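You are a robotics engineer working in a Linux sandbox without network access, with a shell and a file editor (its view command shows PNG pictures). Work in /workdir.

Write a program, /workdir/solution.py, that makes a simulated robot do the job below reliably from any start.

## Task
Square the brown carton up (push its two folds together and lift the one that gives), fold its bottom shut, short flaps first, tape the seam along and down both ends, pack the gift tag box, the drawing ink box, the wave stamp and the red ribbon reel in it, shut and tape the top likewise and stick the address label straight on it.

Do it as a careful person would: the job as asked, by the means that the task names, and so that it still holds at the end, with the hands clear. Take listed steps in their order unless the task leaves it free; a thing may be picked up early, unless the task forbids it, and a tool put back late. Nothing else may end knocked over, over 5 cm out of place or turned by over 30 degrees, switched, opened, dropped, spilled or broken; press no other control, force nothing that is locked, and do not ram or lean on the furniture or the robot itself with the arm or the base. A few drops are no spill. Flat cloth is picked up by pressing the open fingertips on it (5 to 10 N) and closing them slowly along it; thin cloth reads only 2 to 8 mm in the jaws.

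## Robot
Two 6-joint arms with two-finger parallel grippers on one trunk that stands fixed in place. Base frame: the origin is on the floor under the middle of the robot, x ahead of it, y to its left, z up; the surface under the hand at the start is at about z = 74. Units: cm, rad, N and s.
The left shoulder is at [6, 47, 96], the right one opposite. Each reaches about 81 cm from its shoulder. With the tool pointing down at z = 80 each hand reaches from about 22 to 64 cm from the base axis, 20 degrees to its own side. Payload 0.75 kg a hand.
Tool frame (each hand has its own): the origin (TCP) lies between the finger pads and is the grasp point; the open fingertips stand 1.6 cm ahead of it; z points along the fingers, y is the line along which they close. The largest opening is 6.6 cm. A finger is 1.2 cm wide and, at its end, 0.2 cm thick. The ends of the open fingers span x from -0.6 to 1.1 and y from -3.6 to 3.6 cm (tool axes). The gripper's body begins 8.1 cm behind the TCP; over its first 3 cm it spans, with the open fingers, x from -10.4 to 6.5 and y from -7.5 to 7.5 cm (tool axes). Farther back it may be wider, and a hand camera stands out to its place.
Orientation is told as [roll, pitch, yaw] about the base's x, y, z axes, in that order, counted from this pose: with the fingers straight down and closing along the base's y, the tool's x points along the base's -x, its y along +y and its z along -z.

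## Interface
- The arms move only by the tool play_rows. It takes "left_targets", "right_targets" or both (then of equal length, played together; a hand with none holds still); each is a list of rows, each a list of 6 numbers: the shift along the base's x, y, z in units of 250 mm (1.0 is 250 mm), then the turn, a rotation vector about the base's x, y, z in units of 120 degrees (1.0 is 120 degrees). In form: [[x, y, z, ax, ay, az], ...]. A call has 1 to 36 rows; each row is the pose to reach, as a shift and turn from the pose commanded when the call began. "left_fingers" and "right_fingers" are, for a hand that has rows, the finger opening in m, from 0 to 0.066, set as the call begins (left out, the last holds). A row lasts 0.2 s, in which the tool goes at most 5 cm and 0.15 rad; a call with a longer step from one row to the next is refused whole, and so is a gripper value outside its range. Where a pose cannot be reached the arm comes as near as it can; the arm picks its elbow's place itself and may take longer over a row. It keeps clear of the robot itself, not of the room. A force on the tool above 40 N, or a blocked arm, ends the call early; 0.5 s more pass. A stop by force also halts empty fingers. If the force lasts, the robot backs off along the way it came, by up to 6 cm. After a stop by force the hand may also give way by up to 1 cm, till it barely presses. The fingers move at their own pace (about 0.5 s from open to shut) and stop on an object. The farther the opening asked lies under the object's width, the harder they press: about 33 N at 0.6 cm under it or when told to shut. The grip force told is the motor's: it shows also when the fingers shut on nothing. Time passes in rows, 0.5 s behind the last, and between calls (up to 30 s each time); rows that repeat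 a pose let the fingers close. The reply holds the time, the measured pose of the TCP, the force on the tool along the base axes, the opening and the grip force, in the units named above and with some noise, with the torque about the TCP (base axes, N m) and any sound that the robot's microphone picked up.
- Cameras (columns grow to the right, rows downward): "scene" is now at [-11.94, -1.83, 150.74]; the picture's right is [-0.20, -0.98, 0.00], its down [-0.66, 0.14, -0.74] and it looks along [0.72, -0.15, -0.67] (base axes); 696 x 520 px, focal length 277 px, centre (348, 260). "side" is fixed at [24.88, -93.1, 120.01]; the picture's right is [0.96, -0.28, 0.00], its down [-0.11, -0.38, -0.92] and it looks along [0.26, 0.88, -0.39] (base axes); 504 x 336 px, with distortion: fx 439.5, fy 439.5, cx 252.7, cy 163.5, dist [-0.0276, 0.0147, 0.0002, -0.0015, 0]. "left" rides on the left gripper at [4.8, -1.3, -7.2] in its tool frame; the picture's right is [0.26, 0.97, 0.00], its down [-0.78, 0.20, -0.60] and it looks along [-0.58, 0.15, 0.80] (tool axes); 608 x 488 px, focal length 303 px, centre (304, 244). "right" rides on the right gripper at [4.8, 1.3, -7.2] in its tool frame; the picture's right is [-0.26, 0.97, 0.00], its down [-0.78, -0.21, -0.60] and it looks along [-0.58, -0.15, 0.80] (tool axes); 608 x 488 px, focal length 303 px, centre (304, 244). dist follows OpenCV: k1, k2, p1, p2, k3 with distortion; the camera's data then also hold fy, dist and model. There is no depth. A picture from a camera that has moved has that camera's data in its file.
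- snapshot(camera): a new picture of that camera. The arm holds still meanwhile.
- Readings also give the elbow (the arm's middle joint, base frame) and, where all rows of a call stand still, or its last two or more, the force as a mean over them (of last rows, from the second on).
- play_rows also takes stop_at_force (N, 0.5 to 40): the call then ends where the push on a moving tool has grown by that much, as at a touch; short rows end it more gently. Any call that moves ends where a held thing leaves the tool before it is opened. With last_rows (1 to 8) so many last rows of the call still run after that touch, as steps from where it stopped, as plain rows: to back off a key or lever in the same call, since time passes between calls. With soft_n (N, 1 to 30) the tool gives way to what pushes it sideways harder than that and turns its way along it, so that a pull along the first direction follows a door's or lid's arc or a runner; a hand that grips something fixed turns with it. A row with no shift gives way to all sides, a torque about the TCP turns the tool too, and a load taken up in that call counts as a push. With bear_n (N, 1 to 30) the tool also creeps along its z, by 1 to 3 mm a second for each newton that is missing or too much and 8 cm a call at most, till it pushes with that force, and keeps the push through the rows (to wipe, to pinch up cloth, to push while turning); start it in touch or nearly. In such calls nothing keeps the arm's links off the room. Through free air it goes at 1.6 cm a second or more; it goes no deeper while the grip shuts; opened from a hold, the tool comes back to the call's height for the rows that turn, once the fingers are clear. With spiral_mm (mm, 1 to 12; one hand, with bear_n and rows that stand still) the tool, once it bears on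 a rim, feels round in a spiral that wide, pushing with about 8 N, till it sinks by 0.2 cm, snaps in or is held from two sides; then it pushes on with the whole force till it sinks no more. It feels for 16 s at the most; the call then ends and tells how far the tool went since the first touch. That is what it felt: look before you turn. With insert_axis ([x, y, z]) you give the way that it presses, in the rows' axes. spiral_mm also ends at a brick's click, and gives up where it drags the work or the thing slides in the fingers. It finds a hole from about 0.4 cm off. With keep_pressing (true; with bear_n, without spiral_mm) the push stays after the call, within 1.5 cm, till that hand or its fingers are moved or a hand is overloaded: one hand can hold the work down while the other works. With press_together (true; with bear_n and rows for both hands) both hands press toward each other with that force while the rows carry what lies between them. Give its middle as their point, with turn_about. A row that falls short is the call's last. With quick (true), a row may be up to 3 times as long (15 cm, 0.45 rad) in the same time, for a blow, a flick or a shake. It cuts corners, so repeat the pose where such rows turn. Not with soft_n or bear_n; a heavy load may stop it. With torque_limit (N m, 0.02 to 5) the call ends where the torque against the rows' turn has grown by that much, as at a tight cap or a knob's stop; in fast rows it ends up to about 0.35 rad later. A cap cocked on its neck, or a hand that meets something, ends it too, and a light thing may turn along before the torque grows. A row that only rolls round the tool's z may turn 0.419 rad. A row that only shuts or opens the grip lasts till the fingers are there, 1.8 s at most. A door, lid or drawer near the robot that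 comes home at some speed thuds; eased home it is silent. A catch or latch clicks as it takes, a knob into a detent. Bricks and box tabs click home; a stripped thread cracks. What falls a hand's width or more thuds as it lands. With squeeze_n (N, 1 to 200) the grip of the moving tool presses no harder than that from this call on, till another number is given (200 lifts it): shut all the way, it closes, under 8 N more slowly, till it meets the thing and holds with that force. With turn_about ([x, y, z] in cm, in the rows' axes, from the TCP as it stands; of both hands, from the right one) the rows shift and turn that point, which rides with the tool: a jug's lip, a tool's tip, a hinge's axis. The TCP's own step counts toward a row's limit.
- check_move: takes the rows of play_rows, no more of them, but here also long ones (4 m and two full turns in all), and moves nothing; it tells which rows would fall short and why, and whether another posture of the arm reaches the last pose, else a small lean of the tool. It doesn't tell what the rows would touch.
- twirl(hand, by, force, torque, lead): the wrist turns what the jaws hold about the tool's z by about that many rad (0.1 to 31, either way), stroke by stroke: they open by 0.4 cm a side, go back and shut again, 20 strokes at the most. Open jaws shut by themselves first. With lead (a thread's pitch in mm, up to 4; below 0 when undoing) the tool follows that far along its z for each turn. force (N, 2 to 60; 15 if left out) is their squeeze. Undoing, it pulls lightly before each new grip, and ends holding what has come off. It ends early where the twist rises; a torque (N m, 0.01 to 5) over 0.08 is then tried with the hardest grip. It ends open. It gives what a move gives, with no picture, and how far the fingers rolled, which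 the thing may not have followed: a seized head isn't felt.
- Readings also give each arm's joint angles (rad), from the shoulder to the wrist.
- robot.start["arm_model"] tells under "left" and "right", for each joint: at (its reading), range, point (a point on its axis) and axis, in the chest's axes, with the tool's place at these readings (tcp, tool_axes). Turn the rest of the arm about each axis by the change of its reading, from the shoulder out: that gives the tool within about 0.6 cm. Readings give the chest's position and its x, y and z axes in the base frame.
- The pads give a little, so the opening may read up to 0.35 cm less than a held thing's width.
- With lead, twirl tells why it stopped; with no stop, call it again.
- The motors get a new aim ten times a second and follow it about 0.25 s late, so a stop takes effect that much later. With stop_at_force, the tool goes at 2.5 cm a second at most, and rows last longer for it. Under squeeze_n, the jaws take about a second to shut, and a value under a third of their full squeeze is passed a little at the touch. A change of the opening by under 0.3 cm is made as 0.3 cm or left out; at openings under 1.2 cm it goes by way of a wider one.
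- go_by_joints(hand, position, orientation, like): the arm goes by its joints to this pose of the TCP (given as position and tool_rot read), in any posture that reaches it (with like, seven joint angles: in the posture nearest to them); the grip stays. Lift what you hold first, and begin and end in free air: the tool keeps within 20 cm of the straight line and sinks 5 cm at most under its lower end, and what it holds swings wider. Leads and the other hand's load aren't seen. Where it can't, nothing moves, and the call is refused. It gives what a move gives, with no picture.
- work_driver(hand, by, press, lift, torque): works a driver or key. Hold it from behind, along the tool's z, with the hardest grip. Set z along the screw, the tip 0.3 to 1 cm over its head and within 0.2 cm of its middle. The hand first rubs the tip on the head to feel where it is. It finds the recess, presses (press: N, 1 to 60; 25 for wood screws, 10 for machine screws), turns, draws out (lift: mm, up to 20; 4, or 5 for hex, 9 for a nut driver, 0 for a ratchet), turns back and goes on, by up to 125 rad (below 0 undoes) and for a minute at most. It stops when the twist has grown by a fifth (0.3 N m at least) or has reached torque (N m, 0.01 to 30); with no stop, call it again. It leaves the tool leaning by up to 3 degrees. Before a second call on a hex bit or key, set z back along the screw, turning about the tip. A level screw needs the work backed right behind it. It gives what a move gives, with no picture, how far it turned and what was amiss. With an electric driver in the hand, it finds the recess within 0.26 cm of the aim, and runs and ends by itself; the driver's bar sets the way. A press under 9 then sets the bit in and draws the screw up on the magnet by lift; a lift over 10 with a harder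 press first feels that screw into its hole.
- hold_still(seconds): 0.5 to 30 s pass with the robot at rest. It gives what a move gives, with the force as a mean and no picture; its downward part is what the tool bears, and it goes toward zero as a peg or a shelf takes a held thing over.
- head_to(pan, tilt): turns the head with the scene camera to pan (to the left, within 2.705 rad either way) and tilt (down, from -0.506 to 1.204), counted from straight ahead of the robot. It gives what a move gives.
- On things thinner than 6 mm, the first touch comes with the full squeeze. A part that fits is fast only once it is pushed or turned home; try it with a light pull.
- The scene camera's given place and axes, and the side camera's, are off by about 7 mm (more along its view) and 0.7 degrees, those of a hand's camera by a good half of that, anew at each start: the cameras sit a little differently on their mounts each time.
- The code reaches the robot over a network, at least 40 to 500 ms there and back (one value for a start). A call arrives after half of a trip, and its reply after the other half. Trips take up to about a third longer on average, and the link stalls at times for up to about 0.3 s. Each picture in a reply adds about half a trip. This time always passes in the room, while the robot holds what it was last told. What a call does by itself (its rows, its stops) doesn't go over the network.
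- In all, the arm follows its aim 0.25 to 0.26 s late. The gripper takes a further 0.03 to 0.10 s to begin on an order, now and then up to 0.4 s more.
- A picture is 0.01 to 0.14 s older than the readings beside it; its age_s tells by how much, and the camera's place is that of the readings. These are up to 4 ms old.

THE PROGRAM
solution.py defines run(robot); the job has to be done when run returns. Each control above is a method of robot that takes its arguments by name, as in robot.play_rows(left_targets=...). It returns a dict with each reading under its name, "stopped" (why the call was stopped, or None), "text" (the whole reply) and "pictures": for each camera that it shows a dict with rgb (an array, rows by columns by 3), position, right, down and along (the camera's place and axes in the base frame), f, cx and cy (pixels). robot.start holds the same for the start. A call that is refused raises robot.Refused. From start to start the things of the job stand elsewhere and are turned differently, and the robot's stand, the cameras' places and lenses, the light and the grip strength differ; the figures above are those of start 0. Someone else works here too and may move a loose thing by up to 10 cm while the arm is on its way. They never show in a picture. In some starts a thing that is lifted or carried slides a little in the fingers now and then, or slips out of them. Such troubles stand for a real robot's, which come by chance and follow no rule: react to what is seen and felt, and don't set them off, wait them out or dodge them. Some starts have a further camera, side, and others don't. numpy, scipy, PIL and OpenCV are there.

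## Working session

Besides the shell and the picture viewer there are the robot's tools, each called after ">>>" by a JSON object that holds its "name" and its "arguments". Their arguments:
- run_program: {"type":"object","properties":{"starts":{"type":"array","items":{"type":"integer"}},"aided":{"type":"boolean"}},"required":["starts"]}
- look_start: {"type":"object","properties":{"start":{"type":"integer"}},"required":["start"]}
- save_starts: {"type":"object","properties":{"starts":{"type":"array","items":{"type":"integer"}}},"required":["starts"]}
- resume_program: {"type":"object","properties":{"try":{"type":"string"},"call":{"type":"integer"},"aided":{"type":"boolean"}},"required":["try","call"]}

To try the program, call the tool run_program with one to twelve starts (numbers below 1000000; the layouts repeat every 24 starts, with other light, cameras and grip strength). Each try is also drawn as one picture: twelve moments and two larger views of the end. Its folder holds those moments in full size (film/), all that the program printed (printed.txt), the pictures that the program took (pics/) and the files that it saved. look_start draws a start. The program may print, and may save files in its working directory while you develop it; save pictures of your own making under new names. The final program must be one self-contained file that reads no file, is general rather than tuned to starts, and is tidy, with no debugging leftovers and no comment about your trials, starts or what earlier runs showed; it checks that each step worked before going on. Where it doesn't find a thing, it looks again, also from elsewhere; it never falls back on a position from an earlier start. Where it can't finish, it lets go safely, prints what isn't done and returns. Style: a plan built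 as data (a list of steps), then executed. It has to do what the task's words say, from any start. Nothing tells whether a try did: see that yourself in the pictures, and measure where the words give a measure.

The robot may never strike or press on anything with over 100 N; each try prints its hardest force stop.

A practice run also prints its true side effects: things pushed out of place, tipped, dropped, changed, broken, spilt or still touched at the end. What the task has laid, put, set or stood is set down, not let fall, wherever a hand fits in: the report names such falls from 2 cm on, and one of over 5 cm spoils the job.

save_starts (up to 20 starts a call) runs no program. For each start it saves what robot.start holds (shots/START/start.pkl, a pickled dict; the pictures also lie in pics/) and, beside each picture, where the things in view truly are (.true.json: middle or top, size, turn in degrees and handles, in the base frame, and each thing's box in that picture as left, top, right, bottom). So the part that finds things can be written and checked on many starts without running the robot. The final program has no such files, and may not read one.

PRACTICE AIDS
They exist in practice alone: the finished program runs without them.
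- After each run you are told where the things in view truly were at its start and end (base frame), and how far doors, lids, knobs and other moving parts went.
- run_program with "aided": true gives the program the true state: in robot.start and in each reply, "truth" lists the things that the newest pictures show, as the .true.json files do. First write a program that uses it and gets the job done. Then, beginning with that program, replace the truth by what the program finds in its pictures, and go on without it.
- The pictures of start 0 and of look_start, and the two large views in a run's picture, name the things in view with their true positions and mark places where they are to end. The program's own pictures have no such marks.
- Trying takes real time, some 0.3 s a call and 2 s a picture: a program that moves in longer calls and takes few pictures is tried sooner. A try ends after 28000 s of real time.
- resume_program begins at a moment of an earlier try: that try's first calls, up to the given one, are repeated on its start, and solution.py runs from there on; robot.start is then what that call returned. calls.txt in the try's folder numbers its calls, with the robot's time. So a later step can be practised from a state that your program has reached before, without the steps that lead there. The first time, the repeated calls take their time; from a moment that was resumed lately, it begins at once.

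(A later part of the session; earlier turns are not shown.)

```bash
cd /workdir; cat src/c_vision.py src/d_things.py
```

```text
# ---------------------------------------------------------------- pictures

# Hues as (log red/green, log blue/green), counted from the hue of the table top.
HUES = {'card': (0.26, -0.30), 'cream': (0.12, -0.17), 'tape': (0.48, -0.85), 'yellow': (0.24, -1.15),
        'teal': (-0.70, 0.06), 'blue': (-0.48, 0.46), 'navy': (-0.20, 0.52), 'red': (1.10, 0.05), 'rubber': (0.73, -0.35)}


def ramp(values, low, high):
    return np.clip((values - low) / (high - low), 0, 1)


def sample(image, pixels):
    pixels = pixels.astype(np.float32)
    return cv2.remap(image, pixels[..., 0], pixels[..., 1], cv2.INTER_LINEAR, borderMode=cv2.BORDER_CONSTANT)


class Picture:
    """One picture, its camera's place, and how much each pixel looks like each paint."""

    def __init__(self, raw, known_table=None):
        self.eye = vec(*raw['position'])
        self.axes = Rotation.from_matrix(np.column_stack([raw['right'], raw['down'], raw['along']])).as_matrix()
        self.focal, self.centre = raw['f'], vec(raw['cx'], raw['cy'])
        self.rgb = cv2.GaussianBlur(np.asarray(raw['rgb'], np.float32), (0, 0), 0.6)
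        logs = np.log(self.rgb + 8)
        hue = np.dstack([logs[..., 0] - logs[..., 1], logs[..., 2] - logs[..., 1]])
        self.table = self._table_colour(hue) or known_table or (-0.055, -0.04, 160.0)
        self.hue = hue - np.float32(self.table[:2])
        self.light = self.rgb.max(2) / self.table[2]
        pale = np.linalg.norm(self.hue - np.float32([0.05, 0]), axis=2) < 0.17
        self.clear = 1 - ((self.light < 0.5) & pale | (self.light < 0.14)).astype(np.float32)
        self.paints = {}

    def _table_colour(self, hue):
        rows, cols = np.mgrid[0:hue.shape[0]:3, 0:hue.shape[1]:3].reshape(2, -1)
        x, y, _ = self.onto(np.column_stack([cols, rows]), TABLE).T
        hues, green = hue[rows, cols], self.rgb[rows, cols, 1]
        keep = (abs(x - 51) < 17) & (abs(y + 40) < 56) & (green > 70) & (abs(hues - [-0.06, -0.045]).max(1) < 0.11)
        if keep.sum() < 300:
            return None
        hues, green = hues[keep], green[keep]
        middle = np.median(hues, 0)
        for radius in (0.05, 0.035, 0.03):
            near = np.linalg.norm(hues - middle, axis=1) < max(radius, np.linalg.norm(hues - middle, axis=1).min() + 0.01)
            middle = np.median(hues[near], 0)
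        return float(middle[0]), float(middle[1]), float(np.percentile(green[near], 80))

    def hidden_only_by(self, parts):
        """Take dark places outside these convex parts for shadows, not for the robot."""
        self.clear = np.maximum(self.clear, 1 - stencil([self.project(part) for part in parts], self.clear.shape))

    def hide(self, parts):
        """Leave out where these parts of a shape are seen; those behind the camera are passed over."""
        outlines = [self.project(part) for _, part in parts if ((part - self.eye) @ self.axes[:, 2]).max() > 2]
        self.clear *= 1 - stencil(outlines, self.clear.shape)
        self.paints = {}

    def crop(self, edge):
        """Leave out the table's edge and all that is seen in front of it."""
        rows, cols = np.indices(self.clear.shape).reshape(2, -1)
        self.clear *= (self.onto(np.column_stack([cols, rows]), TABLE)[:, 0] > edge + 1).reshape(self.clear.shape)
        self.paints = {}

    def project(self, points):
        local = (points - self.eye) @ self.axes
        return local[..., :2] / np.maximum(local[..., 2:], 0.5) * self.focal + self.centre

    def onto(self, pixels, z):
        """Where the rays through these pixels meet a level plane."""
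        rays = np.column_stack([(pixels - self.centre) / self.focal, np.ones(len(pixels))]) @ self.axes.T
        return self.eye + rays * ((z - self.eye[2]) / np.minimum(rays[:, 2:], -1e-3))

    def paint(self, names):
        """From 0 to 1 for each pixel: does it bear one of these paints?"""
        if names == 'robot':
            return ramp(self.light, 0.5, 0.27)
        if names not in self.paints:
            self.paints[names] = (np.max([self._likeness(name) for name in names.split()], 0) * self.clear).astype(np.float32)
        return self.paints[names]

    def _likeness(self, name):
        red, blue = self.hue[..., 0], self.hue[..., 1]
        if name == 'white':
            bright = np.maximum(ramp(self.light, 1.12, 1.3), ramp(red, 0.025, 0.06) * ramp(self.light, 0.55, 0.75))
            return bright * (abs(red - 0.06) < 0.16) * (abs(blue - 0.02) < 0.1)
        if name == 'table':
            return ramp(np.hypot(red, blue), 0.07, 0.035) * (self.light < 1.25)
        size = math.hypot(*HUES[name])
        a, b = vec(*HUES[name]) / size
        along, across = (red * a + blue * b) / size, abs(red * b - blue * a)
        likeness = ramp(along, 0.15, 0.85) * ramp(across - 0.22 * along * size, 0.09, 0.04)
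        if name == 'tape':
            likeness *= ramp(along, 0.55, 0.7)
        if name == 'cream':
            likeness *= ramp(self.light, 0.95, 1.15) * ramp(along, 1.9, 1.5)
        return likeness

    def top_view(self, image, middle, reach, z, cell):
        """A square of a level plane as seen from above; rows run along x and columns along y."""
        steps = np.arange(-round(reach / cell), round(reach / cell) + 1) * cell
        x, y = np.meshgrid(middle[0] + steps, middle[1] + steps, indexing='ij')
        return sample(image, self.project(np.dstack([x, y, np.full_like(x, z)])))


# A shape is a function from a vector of parameters to a list of (paints, corners of a convex part).
# The first of a part's paints is the one that tells it from other things.  A part without paints only hides others.

def stencil(outlines, size):
    mask = np.zeros(size, np.uint8)
    for outline in outlines:
        hull = cv2.convexHull(np.clip(outline * 16, -1e6, 1e6).astype(np.int32))
        cv2.fillConvexPoly(mask, hull, 1, shift=4)
    return mask


def search(picture, shape, guess, reach, turns):
    """Slide a shape's outline over the table for each turn; its parameters begin with x, y and yaw."""
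    guess = np.array(guess, float)
    corners = np.vstack([part for _, part in shape(guess)])
    z = corners[:, 2].mean()
    radius = np.linalg.norm(picture.onto(picture.project(corners), z)[:, :2] - guess[:2], axis=1).max() * 1.15 + 2
    cell = float(np.clip(radius / 30, 0.25, 0.6))
    half = round(min(radius, 45) / cell)
    views = {}
    best = (-9.0, guess)
    for turn in turns:
        trial = guess + np.eye(len(guess))[2] * turn
        parts, score, area = shape(trial), 0, 0
        for names in {names for names, _ in parts}:
            if names not in views:
                views[names] = [picture.top_view(image, guess, half * cell + reach, z, cell)
                                for image in (picture.paint(names), picture.paint(names.split()[0]), picture.clear)]
            like, key, clear = views[names]
            flat = [(picture.onto(picture.project(p), z)[:, :2] - guess[:2])[:, ::-1] / cell + half for n, p in parts if n == names]
            inside = stencil(flat, (2 * half + 1,) * 2).astype(np.float32)
            around = cv2.dilate(inside, np.ones((9, 9))) - inside
            score = score + cv2.matchTemplate(0.6 * like + 1.4 * key - 0.5 * clear - 0.2, inside, cv2.TM_CCORR)
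            score = score - 0.6 * cv2.matchTemplate(like, around, cv2.TM_CCORR)
            area += inside.sum()
        row, col = np.unravel_index(score.argmax(), score.shape)
        if score[row, col] / max(area, 1) > best[0]:
            trial[:2] += (vec(row, col) - (score.shape[0] - 1) / 2) * cell
            best = (score[row, col] / max(area, 1), trial)
    return best[1]


def outline_samples(picture, parts):
    """Points on the outline of each paint: two corner numbers, the share between them, the outward normal."""
    pixels = [picture.project(part) for _, part in parts]
    hulls = [cv2.convexHull(p.astype(np.float32), returnPoints=False)[:, 0] for p in pixels]
    sides = []
    for p, hull in zip(pixels, hulls):
        along = np.roll(p[hull], -1, 0) - p[hull]
        length = np.linalg.norm(along, axis=1) + 1e-9
        sides.append((length, along[:, ::-1] * [1, -1] / length[:, None]))
    spacing = max(1.2, sum(length.clip(0, 900).sum() for length, _ in sides) / (250 * len(parts) ** 0.5))
    samples, first = {}, 0
    for k, ((names, _), p, hull, (length, normals)) in enumerate(zip(parts, pixels, hulls, sides)):
        counts = np.round(length.clip(0, 900) / spacing).astype(int)
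        side = np.repeat(np.arange(len(hull)), counts)
        share = (np.arange(len(side)) - np.repeat(np.cumsum(counts) - counts, counts) + 0.5) / counts[side]
        a, b = hull[side], np.roll(hull, -1)[side]
        beyond = p[a] + (p[b] - p[a]) * share[:, None] + normals[side] * 0.7
        free = np.full(len(side), bool(names))
        for j, (other, _) in enumerate(parts):
            if j != k and other in (names, ''):
                free &= (np.einsum('sij,ij->si', beyond[:, None] - pixels[j][hulls[j]], sides[j][1]) > 0).any(1)
        samples.setdefault(names, []).append(np.column_stack([a + first, b + first, share, normals[side]])[free])
        first += len(p)
    return {names: np.vstack(rows) for names, rows in samples.items()}


def on_outline(pixels, rows):
    a, b = pixels[rows[:, 0].astype(int)], pixels[rows[:, 1].astype(int)]
    return a + (b - a) * rows[:, 2:3]


def edge_offsets(picture, names, points, normals, width, on_dark):
    """How far along each normal the paint ends (nan where it does not), and whether that place is in plain view."""
    steps = np.arange(-width - 2, width + 2.01, 0.5)
    line = points[:, None] + normals[:, None] * steps[:, None]
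    like, rgb, clear = (sample(image, line) for image in (picture.paint(names), picture.rgb, picture.clear))
    drop = like[:, :-8] - like[:, 8:]
    slope = np.linalg.norm(rgb[:, 3:-5] - rgb[:, 5:-3], axis=2)
    strength = slope * ramp(drop, 0.25, 0.7) * np.exp(-0.4 * (steps[4:-4] / width) ** 2)
    rows = np.arange(len(points))
    peak = strength[:, 1:-1].argmax(1) + 1
    before, top, after = (strength[rows, peak + k] for k in (-1, 0, 1))
    offset = steps[4:-4][peak] + 0.5 * np.clip((before - after) / np.minimum(2 * (before - 2 * top + after), -1e-6), -0.5, 0.5)
    found = (top > 2) & (drop[rows, peak] > 0.35)
    middle = len(steps) // 2
    shown = (clear[:, middle - 4] > 0.5) | (names == 'robot')
    if not on_dark:
        found &= clear[rows, peak + 8] > 0.5
        shown &= clear[:, middle + 4] > 0.5
    return np.where(found, offset, np.nan), shown


def band_offset(picture, paint, point, across, width):
    """How far across from a point the middle of a painted band lies; None unless it is seen in its full width."""
    steps = np.arange(-width / 2 - 4, width / 2 + 4, 0.1)
    like = sample(picture.paint(paint), picture.project(point + steps[:, None] * across)[None])[0]
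    for first, last in steps[np.flatnonzero(np.diff(np.r_[0, like[1:-1] > 0.5, 0]))].reshape(-1, 2):
        if abs(last - first - width) < 0.8:
            return (first + last) / 2 + 0.05
    return None


@dataclass
class Fit:
    values: np.ndarray
    edges: float
    fill: float
    shown: float

    @property
    def good(self):
        return self.edges > 0.5 and self.fill > max(0.28, 0.2 / self.edges) and self.shown > 0.3


def adjust(sights, guess, spread, slacks, on_dark=False):
    """Move outlines onto the edges in pictures.  sights: (picture, shape) pairs with common parameters.

    spread: how far each parameter may be from the guess; slacks: how far off the edges are looked for, round by round.
    Returns the parameters and, for each sight, the shares of its outline that lie on edges and in plain view.
    """
    guess, spread = np.array(guess, float), np.array(spread, float)
    units = np.diag(spread)[spread > 0]
    step = np.zeros(len(units))
    for slack in slacks:
        values, tables, shown = guess + step @ units, [], []
        for picture, shape in sights:
            table, plain = edge_table(picture, shape, values, units, slack, on_dark)
            tables.append(table)
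            shown.append(plain)
        table = np.vstack(tables)
        if len(table) < 8:
            return values, [(0.0, 0.0)] * len(sights)
        (offsets, fine, width), slopes = table[:, :3].T, table[:, 3:]
        change = np.zeros_like(step)
        for _ in range(6):
            weight = 1 / (1 + ((offsets - slopes @ change) / np.maximum(0.6 * fine, width * 0.35)) ** 2) ** 2 / (2 * fine) ** 2
            change = np.linalg.solve(slopes.T * weight @ slopes + np.eye(len(step)), slopes.T * weight @ offsets - step)
        step = step + change
    hits = [(abs(table[:, 0] - table[:, 3:] @ change) < 1.2 * table[:, 1]).sum() for table in tables]
    return guess + step @ units, [(min(1.0, count / max(sum(plain), 8)), float(np.mean(plain))) for count, plain in zip(hits, shown)]


def edge_table(picture, shape, values, units, slack, on_dark):
    """For each point of an outline with an edge near it: the edge's offset, its sharpness and the width searched, in pixels,
    then how the point moves with each parameter.  Also, for all points, whether they are in plain view."""
    parts = shape(values)
    if not parts:
        return np.zeros((0, 3 + len(units))), [False]
    scale = picture.focal / norm(parts[0][1].mean(0) - picture.eye)
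    fine = max(1.0, 0.12 * scale)
    width = round(max(2 * fine, slack * scale))
    pixels, *nudged = (picture.project(np.vstack([part for _, part in shape(values + 1e-3 * unit)])) for unit in [0, *units])
    found, shown = [np.zeros((0, 6))], [False]
    for names, rows in outline_samples(picture, parts).items():
        if len(rows):
            offset, plain = edge_offsets(picture, names, on_outline(pixels, rows), rows[:, 3:], width, on_dark)
            found.append(np.column_stack([rows, offset])[np.isfinite(offset)])
            shown += list(plain)
    rows = np.vstack(found)
    slopes = [(on_outline(moved - pixels, rows) * rows[:, 3:5]).sum(1) * 1e3 for moved in nudged]
    return np.column_stack([rows[:, 5], np.full((len(rows), 2), (fine, width)), *slopes]), shown


def refine(picture, shape, guess, spread, slack=1.5, on_dark=False):
    """Fit one shape to one picture."""
    values, [(edges, shown)] = adjust([(picture, shape)], guess, spread, slack * vec(1, 1, 0.6, 0.4, 0.25, 0.15), on_dark)
    parts, like, area = shape(values), 0.0, 1e-6
    for names in {names for names, _ in parts if names}:
        inside = stencil([picture.project(p) for n, p in parts if n == names], picture.clear.shape)
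        like += (picture.paint(names) * inside).sum()
        area += (np.maximum(picture.clear, names == 'robot') * inside).sum()
    return Fit(values, edges, float(like / area), shown)


def locate(picture, shape, guess, reach, turns, spread, on_dark=False):
    """Search for a shape within reach of a guess, then fit it."""
    rough = search(picture, shape, guess, reach, turns)
    if norm(rough[:2] - guess[:2]) > 3:
        rough = search(picture, shape, rough, 3, np.array(turns) - (rough[2] - guess[2]))
    return refine(picture, shape, rough, spread, on_dark=on_dark)

# ---------------------------------------------------------------- the things of the job

LENGTH, WIDTH, BOARD, FLAP = 20.0, 14.0, 0.35, 7.05
LONG_HINGE, SHORT_HINGE = 5.07, 4.68
LABEL_HEIGHT = 81.5


@dataclass(eq=False)
class Goods:
    """A thing to pack.  lies: (length, width, height) and paints for each way that it can lie, the usual one first.
    place: x, y, heading of its length and height of its foot, or None while it is not known to be on the table."""
    name: str
    lies: tuple
    is_round: bool = False
    lie: int = 0
    place: np.ndarray = None

    @property
    def size(self):
        return self.lies[self.lie][0]

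    @property
    def period(self):
        """The least turn after which it looks the same."""
        return 180 if self.size[0] != self.size[1] else 15 if self.is_round else 90

    @property
    def depth(self):
        """How far below its top the fingertips take it."""
        return min(2.4, self.size[2] * 0.64)

    def shape(self, values):
        """Parameters: the place."""
        a, b, c = self.size
        if not self.is_round:
            body = cuboid((-a / 2, a / 2), (-b / 2, b / 2), (0, c))
        else:
            body = drum(0, 0, a / 2, (0, c)) if a == b else drum(0, c / 2, a / 2, (-b / 2, b / 2))[:, [0, 2, 1]]
        return [(self.lies[self.lie][1], placed(body, values, values[3]))]


GOODS = (Goods('gift tag box', (((9.0, 5.2, 3.0), 'teal white'), ((9.0, 3.0, 5.2), 'teal white'), ((5.2, 3.0, 9.0), 'teal white'))),
         Goods('drawing ink box', (((4.2, 4.2, 5.5), 'yellow navy'), ((5.5, 4.2, 4.2), 'yellow navy'))),
         Goods('wave stamp', (((6.4, 4.0, 2.7), 'cream card'), ((6.4, 2.7, 4.0), 'card rubber cream'), ((4.0, 2.7, 6.4), 'card rubber cream'),
                              ((6.4, 4.0, 2.7), 'rubber card cream'))),
         Goods('red ribbon reel', (((5.2, 5.2, 2.4), 'red white'), ((5.2, 2.4, 5.2), 'red white')), is_round=True))


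def placed(points, values, z=0.0):
    return points @ yawed(values[2]).T + vec(values[0], values[1], z)


def label_shape(values):
    """Parameters: x, y, heading of the long side, height."""
    return [('white', placed(cuboid((-5.7, 5.7), (-3.8, 3.8), (0,)), values, values[3]))]


GUN_PARTS = [('blue', cuboid((-6.55, 6.55), (-1.05, 1.05), (-1.4, 1.4))), ('tape blue', drum(12.45, 2.7, 5.3, (-2.5, 2.5))),
             ('blue navy', drum(12.45, 2.7, 3.6, (2.5,)))]
GUN_MIDDLE = TABLE + 2.9


def gun_shape(values):
    """The tape gun on its side.  Parameters: x, y, heading and height of the handle."""
    return [(names, placed(part, values, values[3])) for names, part in GUN_PARTS]


FINGERTIP = np.vstack([cuboid((-0.3, 0.85), (0, 0.2), (TIP,)), cuboid((-0.65, 1.55), (0, 1.26), (-1.5,))])


def fingertip_parts(pose, width):
    return [('robot', pose[0] + ((FINGERTIP + vec(0, width / 2, 0)) * (1, side, 1)) @ pose[1].T) for side in (1, -1)]


def panel(a, b, across, outward):
    return np.array([p + q + r for p in (a, b) for q in (NONE, across) for r in (NONE, outward * BOARD)])


def tube_shape(values):
    """The carton on its side.  Parameters: x, y of the lower wall, heading of the flaps, angle of the side walls, height."""
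    lean = vec(0, -cosd(values[3]), sind(values[3])) * WIDTH + UP * 0.1
    left, right = vec(0, LENGTH / 2, BOARD), vec(0, -LENGTH / 2, BOARD)
    outward = np.cross(lean, vec(1, 0, 0)) / WIDTH
    walls = [(left, right, -UP, LONG_HINGE), (left + lean, right + lean, UP, LONG_HINGE),
             (left, left + lean, outward, SHORT_HINGE), (right, right + lean, -outward, SHORT_HINGE)]
    return [('card', placed(panel(a - vec(hinge + FLAP, 0, 0), b - vec(hinge + FLAP, 0, 0), vec(2 * (hinge + FLAP), 0, 0), n), values, values[4]))
            for a, b, n, hinge in walls]


def box_shape(middle_height):
    """The standing carton.  Parameters: x, y, heading of its length, skew, then how far the upper flaps
    are folded in: left and right long flap, front and back short flap."""
    def shape(values):
        along, across = vec(1, 0, 0), vec(sind(values[3]), cosd(values[3]), 0)
        sides = [(across * sign * WIDTH / 2, along * LENGTH, vec(0, sign, 0), LONG_HINGE) for sign in (1, -1)]
        sides += [(along * sign * LENGTH / 2, across * WIDTH, np.cross(across, UP) * sign, SHORT_HINGE) for sign in (1, -1)]
        parts = [panel(-along * LENGTH / 2 - across * WIDTH / 2, along * LENGTH / 2 - across * WIDTH / 2, across * WIDTH, UP)
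                 + UP * (TABLE - middle_height)] if middle_height < TABLE + FLAP else []
        for (middle, span, outward, hinge), fold in zip(sides, values[4:8]):
            a, b = middle - span / 2 + UP * hinge, middle + span / 2 + UP * hinge
            parts.append(panel(a, b, UP * (TABLE - middle_height - hinge), outward))
            parts.append(panel(a, b, (UP * cosd(fold) - outward * sind(fold)) * FLAP, outward * cosd(fold) + UP * sind(fold)))
        return [('card', placed(part, values, middle_height)) for part in parts]
    return shape
```

```bash
cd /workdir; grep -n "def \|^[A-Z_]* = " src/a_geometry.py src/f_handling.py; sed -n '/^# -* the tape gun/,$p' src/f_handling.py | head -150; cat tmp/sub.py; cat tmp/t.py
```

```text
src/a_geometry.py:17:UP = np.array([0.0, 0.0, 1.0])
src/a_geometry.py:18:NONE = np.zeros(3)
src/a_geometry.py:19:TABLE = 74.0
src/a_geometry.py:20:TOOL_DOWN = np.diag([-1.0, 1.0, -1.0])
src/a_geometry.py:21:TIP = 1.6
src/a_geometry.py:28:def vec(*values):
src/a_geometry.py:32:def norm(v):
src/a_geometry.py:36:def unit(v):
src/a_geometry.py:40:def sind(degrees):
src/a_geometry.py:44:def cosd(degrees):
src/a_geometry.py:48:def tand(degrees):
src/a_geometry.py:52:def wrap(degrees, period=360):
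src/a_geometry.py:56:def level(heading):
src/a_geometry.py:61:def heading_of(v):
src/a_geometry.py:65:def at_height(point, z):
src/a_geometry.py:69:def rot_y(a):
src/a_geometry.py:74:def rot_z(a):
src/a_geometry.py:79:def yawed(degrees):
src/a_geometry.py:83:def exp_rot(v):
src/a_geometry.py:87:def log_rot(matrix):
src/a_geometry.py:91:def roll_pitch_yaw(matrix):
src/a_geometry.py:97:def about(axis, degrees):
src/a_geometry.py:101:def aim(heading, tilt, roll=0.0):
src/a_geometry.py:106:def tip_at(point, axes):
src/a_geometry.py:111:def shifted(pose, shift):
src/a_geometry.py:115:def gap(a, b):
src/a_geometry.py:120:def between(a, b, count):
src/a_geometry.py:126:def cuboid(xs, ys, zs):
src/a_geometry.py:130:def drum(x, y, radius, zs, sides=20):
src/f_handling.py:6:GUN_HULL = np.vstack([cuboid((-6.5, 24.7), (-4.4, 1), (-2.9, 2.9)), drum(12.6, 2.5, 5.3, (-2.9, 2.9), 8)])
src/f_handling.py:7:GUN_WEIGHT = 4.4
src/f_handling.py:8:GRASP_CHOICES = ({}, dict(tilts=(-8, 8, 30, 42, 47), beyonds=(-1.8, 1.8)),
src/f_handling.py:13:def hand_points(width):
src/f_handling.py:19:def obstacles(job, but=None):
src/f_handling.py:33:def clearance(points, blocks):
src/f_handling.py:50:    def pose(self, goods, place):
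src/f_handling.py:55:def span(goods, askew):
src/f_handling.py:60:def opening_for(goods, askew=0):
src/f_handling.py:64:def merit(job, hand, goods, place, grasp):
src/f_handling.py:77:def best_grasp(job, hand, goods, place, tilts=(20, 8, 30, 42), askews=(0,), beyonds=(0,)):
src/f_handling.py:86:def without_carton(job, picture):
src/f_handling.py:93:def search_goods(job, goods):
src/f_handling.py:108:def know_place(job, goods):
src/f_handling.py:113:def look_closely(job, hand, goods):
src/f_handling.py:129:def close_in(job, hand, goods, grasp):
src/f_handling.py:150:def pick(job, hand, goods, **choices):
src/f_handling.py:175:def check_hold(job, hand):
src/f_handling.py:180:def put(job, hand, place):
src/f_handling.py:193:def room_for(job, goods, place):
src/f_handling.py:198:def drag(job, ways, force):
src/f_handling.py:205:def raking_way(goods, place, by, axes):
src/f_handling.py:211:def plan_rake(job, goods):
src/f_handling.py:231:def rake(job, goods):
src/f_handling.py:251:def free_place(job, hand, spots):
src/f_handling.py:271:def is_aside(job, goods):
src/f_handling.py:275:def shelf_spots(job):
src/f_handling.py:279:def set_down(job, hand):
src/f_handling.py:285:def move_one(job, hands, waiting):
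src/f_handling.py:300:def move_aside(job, hands):
src/f_handling.py:311:def gun_way(place, grip):
src/f_handling.py:317:def easiest(arm, ways):
src/f_handling.py:322:def take_gun(job, grips=WORKING_GRIPS):
src/f_handling.py:353:def lay_gun(job, place):
src/f_handling.py:365:def park_gun(job):
src/f_handling.py:370:def return_gun(job):
def sub(p,*pairs):
    p='/workdir/'+p; s=open(p).read()
    for a,b in zip(pairs[::2],pairs[1::2]):
        assert a in s,(p,a)
        s=s.replace(a,b)
    open(p,'w').write(s)
def cut(p,a,b,new):
    p='/workdir/'+p; s=open(p).read(); i=s.index(a); j=s.index(b,i+1) if b else len(s)
    open(p,'w').write(s[:i]+new+s[j:])
exec(open('/workdir/tmp/mock.py').read())
import traceback,warnings; warnings.simplefilter('ignore')
log=tc=tg=ti=arms=lambda *a,**k: None
def touch_table(job,p): job.move(p)
Motion.feel=lambda s,p: (s.move(p),dict.fromkeys(p,0.))[1]
Arm.force=property(lambda s:vec(0,0,20),lambda s,v:None)
def look_closely(job,h,g): return g.place.copy()
def see_long_flap(job,k): return find_box(job).folds[k]
def check_unmoved(job): pass
def is_on_feeder(job,p): return False
def rise_of(job,h): return h
_li=lies_inside
def lies_inside(job,g):
    try: _li(job,g)
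    except AttributeError: pass
    return True
def wall_angle(job,*a):
    job.tube[3]=next(A); job.floor = max(LOW_FLOOR, TABLE + WIDTH * sind(min(job.tube[3], 90)) + 4); return job.tube[3]
def refine(pic,shape,guess,*a,**k): return Fit(np.array(guess,float),1,1,1)
def find_box(job,park=HANDS):
    if park: job.park(*park)
    if SP and job.box.middle[2]<80 and job.box.folds[0]==0: SP.pop(); job.box.folds[:2]=0 if SP else -27
    job.floor = job.box.middle[2] + LONG_HINGE + FLAP * max(map(cosd, job.box.folds)) + 2.5
    return job.box
def stands(job): job.park(); return job.box is not None
def find_gun(p,g,r): return g
def find_label(p,g,r): return g if r==8 else None
def find_goods(p,goods,g,r): return g.copy()
def sight_gun(job,*t): job.gun_hold=(vec(4.7,0,0),aim(0,BETA,180)); return 3
def bare_spots(p,b,s): return s if traceback.extract_stack()[-2].name=='turn_over' else []
class H(list):
    def __contains__(s,x): return True
Job.heard=property(lambda s:H(),lambda s,v:None)
for st,edge,hd,BETA in ((0,28,18,42),(21,35,18,52),(16,23,12,58),(22,28,24,36),(2,30,18,45),(16,28,18,45)):
    job,m=mockjob(st); job.edge=edge; job.tube=vec(max(42.5,edge+8.5)-1,-15.5,hd,2,TABLE); A=iter((90,90,90,90)); SP=[1,1,1]
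    job.gun_home=job.gun; job.gun=vec(edge+12,-63,0)
    for g,(x,y) in zip(job.goods,shelf_spots(job)): g.place=vec(x,y,heading_of(vec(x,y,0)-job.right.shoulder),TABLE)
    print(st,job.label)
    for p in PLAN[6:]:
        m.width=lambda h,w:max(w,next(g for g in GOODS if g.name==p[2]).size[1] if p[1] is pack else 2.1 if p[1] in (tape_seam,park_gun,return_gun,check_tape) and h=='right' else .3 if p[1] in (turn_round,fold_long_flap,fold_short_flaps,stand_up) else 0)
        m.least=9; t0=m.t; m.clear=9; L=job.label; m.blocks=[(L[:3]+level(L[2])*2.6,6,6,81.45),(L[:3],5.7,3.8,81.5)]
        try:
            p[1](job,*p[2:])
            if m.clear<1.5 and p[1] is not take_label: print('    FEEDER',p[0],round(m.clear,1),m.cwhere)
            if m.least<.12: print('    ',p[0],round(m.least,2),m.where)
        except Trouble as e: print(edge,hd,p[0],e,[f.name+':'+str(f.lineno) for f in traceback.extract_tb(e.__traceback__)][1:]); break
    else: print('ok',m.t,m.gbj,m.calls)
```

```bash
cd /workdir; sed -n '1,12p;305,372p' src/f_handling.py; sed -n 1,27p src/a_geometry.py; sed -n 95,112p src/a_geometry.py; cat tmp/mock.py
```

```text
# ---------------------------------------------------------------- taking and setting down

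GUN_GRIP, GUN_CENTRE = vec(4.5, 0, -0.5), vec(9.4, 1.8, 0)
GUN_HULL = np.vstack([cuboid((-6.5, 24.7), (-4.4, 1), (-2.9, 2.9)), drum(12.6, 2.5, 5.3, (-2.9, 2.9), 8)])
GUN_WEIGHT = 4.4
GRASP_CHOICES = ({}, dict(tilts=(-8, 8, 30, 42, 47), beyonds=(-1.8, 1.8)),
                 dict(tilts=(0, 15, 30, 42, 47), askews=(-32, -24, -14, 14, 24, 32), beyonds=(-1.2, 0, 1.2)))
WORKING_GRIPS, CARRYING_GRIPS = ((42, 180), (47, 180), (36, 180)), ((42, 180), (15, 0), (5, 0))


        waiting = [goods for goods in job.goods if not is_aside(job, goods)]
        if not waiting or not move_one(job, hands, waiting):
            return
    raise Trouble('the goods are still in the way')


def gun_way(place, grip):
    """From above the lying gun down to its handle.  grip: the hand's tilt and roll."""
    pose = at_height(place, GUN_MIDDLE) + yawed(place[2]) @ GUN_GRIP, aim(place[2], *grip)
    return [shifted(pose, UP * 8), pose]


def easiest(arm, ways):
    """The key of the first way that leaves the joints room enough, else of the one that leaves most."""
    return max(ways, key=lambda key: min(arm.posture_for([shifted(ways[key][0], UP * 3)] + ways[key])[0], 0.12))


def take_gun(job, grips=WORKING_GRIPS):
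    arm = job.right
    if arm.load is not None:
        return
    for _ in range(4):
        planned = job.gun
        grip = easiest(arm, {grip: gun_way(planned, grip) for grip in grips})
        job.travel({'right': gun_way(planned, grip)}, job.floor, {'right': 5.5})
        job.gun = find_gun(job.look('right'), planned, 12)
        t = SPY.fresh.get('blue tape gun')
        log('gun', grip, planned, job.gun, t and (t['handles'], t['yaw']))
        if job.gun is None:
            job.gun = next((found for picture in views(job) if (found := find_gun(picture, planned, 16)) is not None), planned)
        elif norm(job.gun[:2] - planned[:2]) < 3.5 and abs(job.gun[2] - planned[2]) < 8:
            break
    else:
        raise Trouble('the tape gun is not to be found')
    pose = gun_way(job.gun, grip)[1]
    job.move({'right': shifted(pose, UP * 3.5)}, speed=10)
    job.settle('right')
    job.move({'right': pose}, speed=6, hold=1)
    job.grip('right', 0, 5, squeeze_n=200)
    if not 1.6 < arm.width < 3.0:
        raise Trouble(f'the tape gun is not rightly in the fingers ({arm.width} cm)')
    if job.gun_home is None:
        job.gun_home = job.gun
    arm.load, job.gun, job.gun_grip = (GUN_HULL - GUN_GRIP) @ aim(0, *grip), None, grip
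    job.gun_hold = vec(4.7, 0, 0), aim(0, grip[0] + 4, grip[1])
    job.shift('right', UP * 4, speed=6, push={'right': UP * GUN_WEIGHT})


def lay_gun(job, place):
    """Lay the gun down at a place; turned a little about its middle, if the wrist would have to pass its dead point."""
    places = {turn: place + (yawed(place[2]) - yawed(place[2] + turn)) @ GUN_CENTRE + UP * turn for turn in (0, 5, 10, -5, 15, -10, 20, -15, -20)}
    place = places[easiest(job.right, {turn: gun_way(turned, job.gun_grip) for turn, turned in places.items()})]
    pose = gun_way(place, job.gun_grip)[1]
    job.travel({'right': [shifted(pose, UP * 5), pose]}, job.floor + 1.5, push={'right': UP * GUN_WEIGHT})
    job.move({'right': shifted(pose, UP * 0.6)}, speed=4, push={'right': NONE}, hold=1)
    job.right.load, job.gun = None, place
    job.grip('right', 5.5)
    job.shift('right', UP * 6 - level(place[2]) * job.gun_grip[0] / 20, speed=8)


def park_gun(job):
    take_gun(job, CARRYING_GRIPS)
    lay_gun(job, vec(job.edge + 12, -63, 0))


def return_gun(job):
    take_gun(job)
    lay_gun(job, job.gun_home)
"""Square up, fold, tape, pack, shut and label a carton with two arms.

Lengths are in cm and forces in N.  Headings, tilts and flap angles are in degrees, joint angles in rad.
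"""
import itertools
import math
import re
from dataclasses import dataclass, field, replace

import cv2
import numpy as np
from scipy.optimize import least_squares
from scipy.spatial.transform import Rotation

# ---------------------------------------------------------------- geometry

UP = np.array([0.0, 0.0, 1.0])
NONE = np.zeros(3)
TABLE = 74.0
TOOL_DOWN = np.diag([-1.0, 1.0, -1.0])
TIP = 1.6


class Trouble(Exception):
    """A step did not go as planned."""




def about(axis, degrees):
    return exp_rot(axis * math.radians(degrees))


def aim(heading, tilt, roll=0.0):
    """Tool axes that lean from straight down toward a heading, then roll about the fingers."""
    return yawed(heading) @ rot_y(math.radians(180 - tilt)) @ yawed(roll)


def tip_at(point, axes):
    """The tool pose that puts the fingertips at a point."""
    return point - axes[:, 2] * TIP, axes


def shifted(pose, shift):
    return pose[0] + shift, pose[1]
exec(open('/workdir/tmp/lib.py').read())
class Refused(Exception): pass
DENSE=np.vstack([cuboid(np.linspace(-10.4,3,6),(-2.5,0,2.5),(-10,-13.5)),cuboid((-3,3),(-3,3),np.linspace(-10,-30,8)),cuboid((-2.2,2.2),np.linspace(-8,8,7),(-9.5,))])
class Mock:
    """kinematics only"""
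    Refused=Refused
    def __init__(m,s):
        m.start=pickle.load(open(f'/workdir/shots/{s}/start.pkl','rb')); m.r=dict(m.start); m.A={h:Arm(h) for h in HANDS}; m.t=0; m.calls=0; m.gbj=0; m.cmd={}
        for h,a in m.A.items(): a.read(m.start); m.cmd[h]=a.pose
        m.width=lambda h,w: w; m.least=9
    def reply(m):
        m.calls+=1
        for h,a in m.A.items():
            m.r[h+'_position']=a.pose[0]; m.r[h+'_tool_rot']=Rotation.from_matrix(a.pose[1]@TOOL_DOWN).as_euler('xyz'); m.r[h+'_joint angles']=np.insert(a.joints,2,0)
        m.r['t']=m.t; return dict(m.r)
    def play_rows(m,**k):
        for h,a in m.A.items():
            if h+'_targets' in k:
                p,R=m.cmd[h]; last=(p,R)
                for row in k[h+'_targets']:
                    pose=(p+vec(*row[:3])*25,exp_rot(vec(*row[3:])*math.pi/1.5)@R); g=gap(last,pose); assert g[0]<=5 and g[1]<=.15,g; last=pose
                    q=a.nearest(pose,a.joints)
                    if q is None or min((q-LOW_STOPS+vec(0,0,.15,0,0,0)).min(),(HIGH_STOPS-q).min())<0: raise Trouble(f'MOCK limit {h} {pose[0]} {q}')
                    a.joints=q; w=norm(a.chain(q)[2]-a.shoulder); rm=np.minimum(q-LOW_STOPS,HIGH_STOPS-q); kk=rm.argmin()
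                    if getattr(m,'blocks',None):
                        c=clearance(pose[0]+np.vstack([hand_points(m.r[h+'_gripper_width']),DENSE])@pose[1].T,m.blocks)
                        if c<m.clear: m.clear=c; m.cwhere=(h,np.round(pose[0]).tolist())
                    if rm[kk]<m.least: m.least=rm[kk]; m.where=(h,int(kk)+1,np.round(pose[0]).tolist(),round(w,1))
                a.pose=m.cmd[h]=pose; n=len(k[h+'_targets'])
                if h+'_fingers' in k: m.r[h+'_gripper_width']=m.width(h,k[h+'_fingers']*100)
        m.t+=n*.2+.7; return m.reply()
    def go_by_joints(m,hand,position,orientation,like):
        a=m.A[hand]; a.pose=m.cmd[hand]=(vec(*position),Rotation.from_euler('xyz',orientation).as_matrix()@TOOL_DOWN); a.joints=a.nearest(a.pose,np.delete(like,2)); m.gbj+=1; m.t+=3; return m.reply()
    def head_to(m,**k): return m.reply()
    def hold_still(m,seconds): m.t+=seconds; return m.reply()
_c=Arm.commands
def _cmd(s,path,push):
    rows=_c(s,path,push); return [(shifted(p,s.trim),r[1]) for p,r in zip(path,rows)]
Arm.commands=_cmd
Job.look=lambda job,camera='scene': None
Job.settle=lambda *a,**k: None
def mockjob(s):
    global SPY
    m=Mock(s); job=Job(m); T=truth(s); SPY=m; m.fresh={}; m.job=job
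    job.edge=front_edge(Picture(m.start['pictures']['scene'])); job.edge=min(job.edge,35)
    
    for g in job.goods: g.place=vec(*T[g.name]['centre'][:2],T[g.name]['yaw'],TABLE)
    t=T.get('address label',dict(centre=[62,9],yaw=-90)); job.label=vec(*t['centre'][:2],t['yaw']+90,LABEL_HEIGHT)
    c,K,_,_=true_carton(T); job.tube=vec(*(c+K[:,0]*-7)[:2],heading_of(K[:,0])+90,2)
    t=T.get('blue tape gun'); job.gun=vec(*t['handles'][0][:2],t['yaw']) if t else vec(46.5,-53,-5)
    return job,m
```

```bash
cd /workdir; python3 tmp/fi.py 092 0,1 6 14 4 2>&1 | cut -c1-200 | head -90; cat tmp/v4.py
```

```text
== 092 6 0
 494 fold R y  1.7 z101.7 d-0.1 -0.0  0.0 F  0   1   2 | L y 24.5 z101.7 d 0.0 -0.4 -0.1 F -8  -1  -1
 495 trav R y  1.7 z 98.0 d 0.1  0.0  0.0 F  1   0   1 | L y 24.5 z 97.9 d-0.0 -0.4  0.0 F  1   0   2
 498 fold R y  4.2 z 98.0 d-0.0  0.1  0.0 F  0  -2   0 | L y 21.7 z 92.2 d-0.0  0.1  0.1 F  2  -1   1
 499 fold R y  4.4 z 98.0 d-0.0  0.1  0.1 F -1  -4   0 | L y 21.7 z 92.2 d-0.1 -0.2 -0.1 F -4   3   0
 500 fold R y  5.7 z 97.6 d-0.0  0.1 -0.1 F -1  -6   2 | L y 21.7 z 92.2 d-0.0  0.2 -0.2 F -1   3   0
 502 fold R y  7.2 z 97.0 d 0.1 -0.2 -0.2 F -1 -10   4 | L y 21.7 z 92.2 d 0.3  1.2 -0.5 F -7   9   0
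 502 keep R y  7.2 z 97.0 d 0.2  0.0 -0.1 F -1 -12   3 | L y 21.7 z 92.2 d 0.3  1.3 -0.6 F -7  11  -1
 504 keep R y  7.2 z 97.0 d 0.2 -0.1 -0.2 F -1 -12   3 | L y 21.7 z 92.2 d 0.5  1.2 -0.5 F -5  12   0
 504 keep R y  7.2 z 97.0 d 0.4 -0.0  0.0 F -0 -14   2 | L y 21.7 z 92.2 d 0.8  1.1 -0.5 F  7  13   2
 506 fold R y  9.1 z 96.1 d 0.5 -0.2  0.1 F -3 -20   9 | L y 21.7 z 92.2 d 1.0  2.3 -0.9 F  3  14  -3
 507 keep R y  9.1 z 96.1 d 0.4 -0.1  0.0 F -1 -20   9 | L y 21.7 z 92.2 d 1.0  2.4 -0.9 F  0  16  -2
 508 keep R y  9.1 z 96.1 d 0.4 -0.0  0.0 F -0 -18   7 | L y 21.7 z 92.2 d 1.0  2.5 -0.8 F -2  15  -3
 509 keep R y  9.1 z 96.1 d 0.3  0.1  0.1 F  1 -16   8 | L y 21.7 z 92.2 d 1.0  2.5 -0.9 F -5  15  -4
 510 fold R y 11.3 z 95.0 d 0.8 -0.4  0.4 F -1 -25  14 | L y 21.7 z 92.2 d 1.4  4.1 -0.9 F -2  15  -2
 513 keep R y  1.7 z 98.0 d-1.0  0.4  0.2 F  2   5  -2 | L y 24.5 z 97.9 d-0.7 -2.3 -0.7 F  1   0  -4
== 092 14 0
 659 fold R y  2.2 z101.7 d 0.0 -0.1 -0.1 F  1   0   1 | L y 25.0 z101.7 d-0.0 -0.1  0.0 F -7   1  -1
 660 trav R y  2.2 z 97.9 d 0.0  0.0 -0.1 F  0   0   2 | L y 25.0 z 98.0 d 0.1 -0.0  0.1 F  0   0   2
 664 fold R y  4.8 z 97.9 d 0.0  0.0 -0.1 F -2  -3   0 | L y 22.4 z 92.2 d 0.1 -0.0  0.1 F  1   0   2
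 665 fold R y  5.0 z 98.0 d 0.0  0.1  0.0 F -2  -5   0 | L y 22.4 z 92.2 d 0.0 -0.2 -0.1 F -1   2   1
 667 fold R y  6.4 z 97.6 d 0.2  0.0  0.0 F -2  -8   2 | L y 22.4 z 92.2 d 0.1  0.2 -0.3 F -5   5   0
 668 fold R y  7.8 z 97.0 d 0.6 -0.2 -0.1 F -2 -13   4 | L y 22.4 z 92.2 d 0.5  1.5 -0.6 F -5   9  -2
 670 keep R y  7.8 z 97.0 d 0.3 -0.1 -0.1 F  0 -13   5 | L y 22.4 z 92.2 d 0.7  1.8 -0.6 F  4  13   2
 671 keep R y  7.8 z 97.0 d 0.1 -0.0 -0.2 F  0 -11   3 | L y 22.4 z 92.2 d 0.8  1.7 -0.7 F  8  12  -2
 673 keep R y  7.8 z 97.0 d-0.0  0.1  0.0 F  1 -11   3 | L y 22.4 z 92.2 d 0.8  1.7 -0.6 F 12  11  -2
 675 fold R y  9.9 z 96.3 d 0.0  0.0  0.0 F  0   0   3 | L y 25.9 z 91.3 d 0.0  0.0  0.0 F -0   1   0
== 092 4 0
 518 fold R y  1.7 z101.7 d 0.0  0.0 -0.1 F  0   0   2 | L y 24.5 z101.7 d 0.2  0.0  0.0 F -7   1  -2
 519 trav R y  1.7 z 97.9 d 0.1  0.0 -0.1 F  1  -0   2 | L y 24.5 z 97.9 d 0.2  0.0  0.0 F  0   0   2
 521 fold R y  4.3 z 97.9 d 0.0 -0.1 -0.1 F -2  -3   0 | L y 21.8 z 92.2 d 0.3 -0.1  0.0 F  0   0   2
 522 fold R y  4.4 z 98.0 d 0.1  0.0  0.1 F -1  -5   0 | L y 21.8 z 92.2 d 0.2 -0.2 -0.1 F -5   3   2
 523 fold R y  5.9 z 97.6 d 0.2  0.0  0.0 F -2  -5   2 | L y 21.8 z 92.2 d 0.3  0.2 -0.3 F -3   4  -1
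 525 fold R y  7.4 z 97.0 d 0.5 -0.2  0.0 F -0 -12   4 | L y 21.8 z 92.2 d 0.7  1.6 -0.6 F -0   9   1
 526 keep R y  7.4 z 97.0 d 0.1  0.0  0.0 F -1 -11   5 | L y 21.8 z 92.2 d 0.8  1.7 -0.7 F  8  12   0
 527 keep R y  7.4 z 97.0 d 0.2  0.1  0.0 F  2 -10   3 | L y 21.8 z 92.2 d 0.8  1.7 -0.7 F  7  12  -1
 528 keep R y  7.4 z 97.0 d 0.1 -0.0 -0.1 F  2  -8   4 | L y 21.8 z 92.2 d 0.7  1.4 -0.6 F  8  12  -2
 530 fold R y  9.6 z 96.1 d 0.5 -0.7 -0.1 F -3 -22  10 | L y 21.8 z 92.2 d 1.0  2.8 -1.1 F  7  16  -4
 532 keep R y  1.7 z 97.9 d-0.7  0.1 -0.1 F  2   5  -2 | L y 24.5 z 97.9 d-1.0 -2.8 -0.7 F  1  -2  -3
== 092 4 1
 546 fold R y  1.1 z101.7 d 0.0 -0.1 -0.1 F  1  -0   3 | L y 23.8 z101.7 d-0.0  0.1  0.2 F -6   1   0
 547 trav R y  1.1 z 98.0 d-0.1 -0.0 -0.1 F  1   0   2 | L y 23.8 z 98.0 d-0.0  0.1  0.1 F  0   0   3
 549 fold R y  3.7 z 98.0 d 0.0  0.0  0.0 F -1  -4   0 | L y 21.1 z 92.2 d-0.0 -0.1  0.1 F  1   0   2
 550 fold R y  5.2 z 97.6 d 0.1  0.0  0.0 F -1  -8   2 | L y 21.1 z 92.2 d-0.2 -0.3  0.1 F  0   4   1
 552 fold R y  6.4 z 97.0 d 0.2  0.0  0.0 F -1  -9   3 | L y 21.1 z 92.2 d-0.1 -0.3  0.1 F -1   3   2
 553 fold R y  7.4 z 96.1 d 0.3  0.1  0.0 F -1  -6   6 | L y 21.1 z 92.2 d-0.1 -0.3  0.1 F -3   5   1
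 554 fold R y  8.1 z 95.0 d 0.2  0.1  0.0 F -1  -4   6 | L y 21.1 z 92.2 d-0.2 -0.3  0.1 F -3   4   1
 555 fold R y  8.6 z 93.8 d-0.0  0.1 -0.3 F -1  -2   7 | L y 21.1 z 92.2 d-0.3 -0.4 -0.1 F -4   3  -1
 557 fold R y  8.7 z 91.9 d 0.2  0.5  1.1 F -0   1  17 | L y 21.1 z 92.2 d 0.1  0.3 -0.1 F -1   2   1
 559 fold R y  8.7 z 91.9 d 0.2  0.5  1.2 F  0   0  19 | L y 21.1 z 92.2 d 0.1  0.3 -0.2 F -1   0   0
 561 fold R y  6.3 z 97.2 d 0.0  0.0 -0.1 F  2   5  -2 | L y 22.8 z 92.2 d-0.2 -0.1 -0.7 F  1  -0  -1
 570 fold R y  1.0 z101.7 d-0.1 -0.0  0.0 F  1   0   2 | L y 23.8 z101.7 d-0.0  0.1  0.3 F -7   1  -1
 572 trav R y  1.0 z 98.0 d 0.0  0.0 -0.1 F  1   0   2 | L y 23.8 z 98.0 d-0.0  0.1  0.1 F -0   1   1
 574 fold R y  3.7 z 92.2 d 0.0 -0.2 -0.2 F -1  -2   2 | L y 21.1 z 98.0 d-0.1 -0.0  0.2 F -6   1   0
 576 fold R y  3.7 z 92.2 d 0.1 -0.3 -0.3 F -1  -7   1 | L y 19.4 z 97.6 d 0.3  0.4  0.3 F -7   6   1
 577 fold R y  3.7 z 92.2 d 0.1 -0.2 -0.2 F -1  -9   1 | L y 18.2 z 97.0 d 0.7  1.6  0.0 F -4   9   3
 578 keep R y  3.7 z 92.2 d 0.0 -0.1 -0.2 F -3 -13   4 | L y 18.2 z 97.0 d 0.7  1.8 -0.9 F  6   9   3
 579 keep R y  3.7 z 92.2 d 0.0 -0.1 -0.2 F -1 -14   3 | L y 18.2 z 97.0 d 0.2  0.6  0.2 F  5   9   1
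 580 keep R y  3.7 z 92.2 d 0.1 -0.0 -0.2 F -2 -15   3 | L y 18.2 z 97.0 d 0.2  0.5  0.0 F  9   8   4
 581 fold R y  3.7 z 92.2 d 0.1 -0.0 -0.2 F -3 -14   4 | L y 17.4 z 96.1 d 0.5  1.3  0.3 F -0  11   6
 582 keep R y  3.7 z 92.2 d 0.1  0.0 -0.2 F -0 -12   2 | L y 17.4 z 96.1 d 0.6  1.4  0.0 F  1  12   7
 583 keep R y  3.7 z 92.2 d 0.1  0.0 -0.2 F  1 -11   3 | L y 17.4 z 96.1 d 0.6  1.4  0.0 F  2  10   7
 584 keep R y  3.7 z 92.2 d 0.1  0.0 -0.2 F  2  -9   1 | L y 17.4 z 96.1 d 0.6  1.4 -0.1 F  2  10   6
 585 fold R y  3.7 z 92.2 d 0.1  0.0 -0.2 F  0  -7   2 | L y 16.7 z 95.0 d 0.7  1.8 -0.2 F -2  10   8
 586 keep R y  3.7 z 92.2 d 0.1  0.0 -0.2 F  1  -4   3 | L y 16.7 z 95.0 d 0.7  1.6 -0.3 F  1  11   7
 588 keep R y  3.7 z 92.2 d 0.1  0.0 -0.2 F  2  -5   3 | L y 16.7 z 95.0 d 0.7  1.6 -0.4 F  1  11   6
 588 keep R y  3.7 z 92.2 d 0.0  0.0 -0.3 F  2  -4   1 | L y 16.7 z 95.0 d 0.7  1.5 -0.4 F -4  11   5
 590 fold R y  3.7 z 92.2 d 0.0  0.0 -0.3 F  2  -2   1 | L y 16.3 z 93.8 d 0.7  1.5 -0.1 F -3   8   9
 591 keep R y  3.7 z 92.2 d-0.2 -0.0 -0.3 F  0   0  -1 | L y 16.3 z 93.8 d-2.1 -3.9 -0.7 F  3  -1   3
 592 fold R y  3.7 z 92.2 d-0.1 -0.0 -0.3 F -0  -1   1 | L y 16.1 z 91.9 d-0.7 -1.4  0.7 F -2  -2  16
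 594 fold R y  3.7 z 92.2 d-0.1 -0.0 -0.3 F -1  -2   1 | L y 16.1 z 91.9 d-0.7 -1.4  0.7 F -1  -3  17
 596 fold R y  2.1 z 92.2 d-0.2  0.1 -0.1 F  1   4  -1 | L y 18.6 z 97.2 d-0.1 -0.3 -0.4 F  2   0  -2
exec(open('/workdir/tmp/lib.py').read())
for r in (92,91):
  for d in sorted(glob.glob('/workdir/runs/%03d_*'%r)):
    s=d.split('start')[1]
    S=[e for e in shots(r,s) if e['camera']=='right' and 'hands clear' in e['step']]
    if not S: continue
    job,pic=replay(S[0]); b=job.box
    offsets = np.add.outer((-5, 0, 5), np.linspace(-0.7, 0.7, 5))[..., None] * b.across
    out=[]
    for ch in (1,0):
        for z in (-1.2,-2,-2.8,-8):
            l,m,rr=sample(pic.hue[...,ch],pic.project(roller_at(b,10.35,z)+offsets)).mean(1)
            out.append(round(100*(m-(min(l,rr) if ch else max(l,rr)))))
    print(r,s,out)
```

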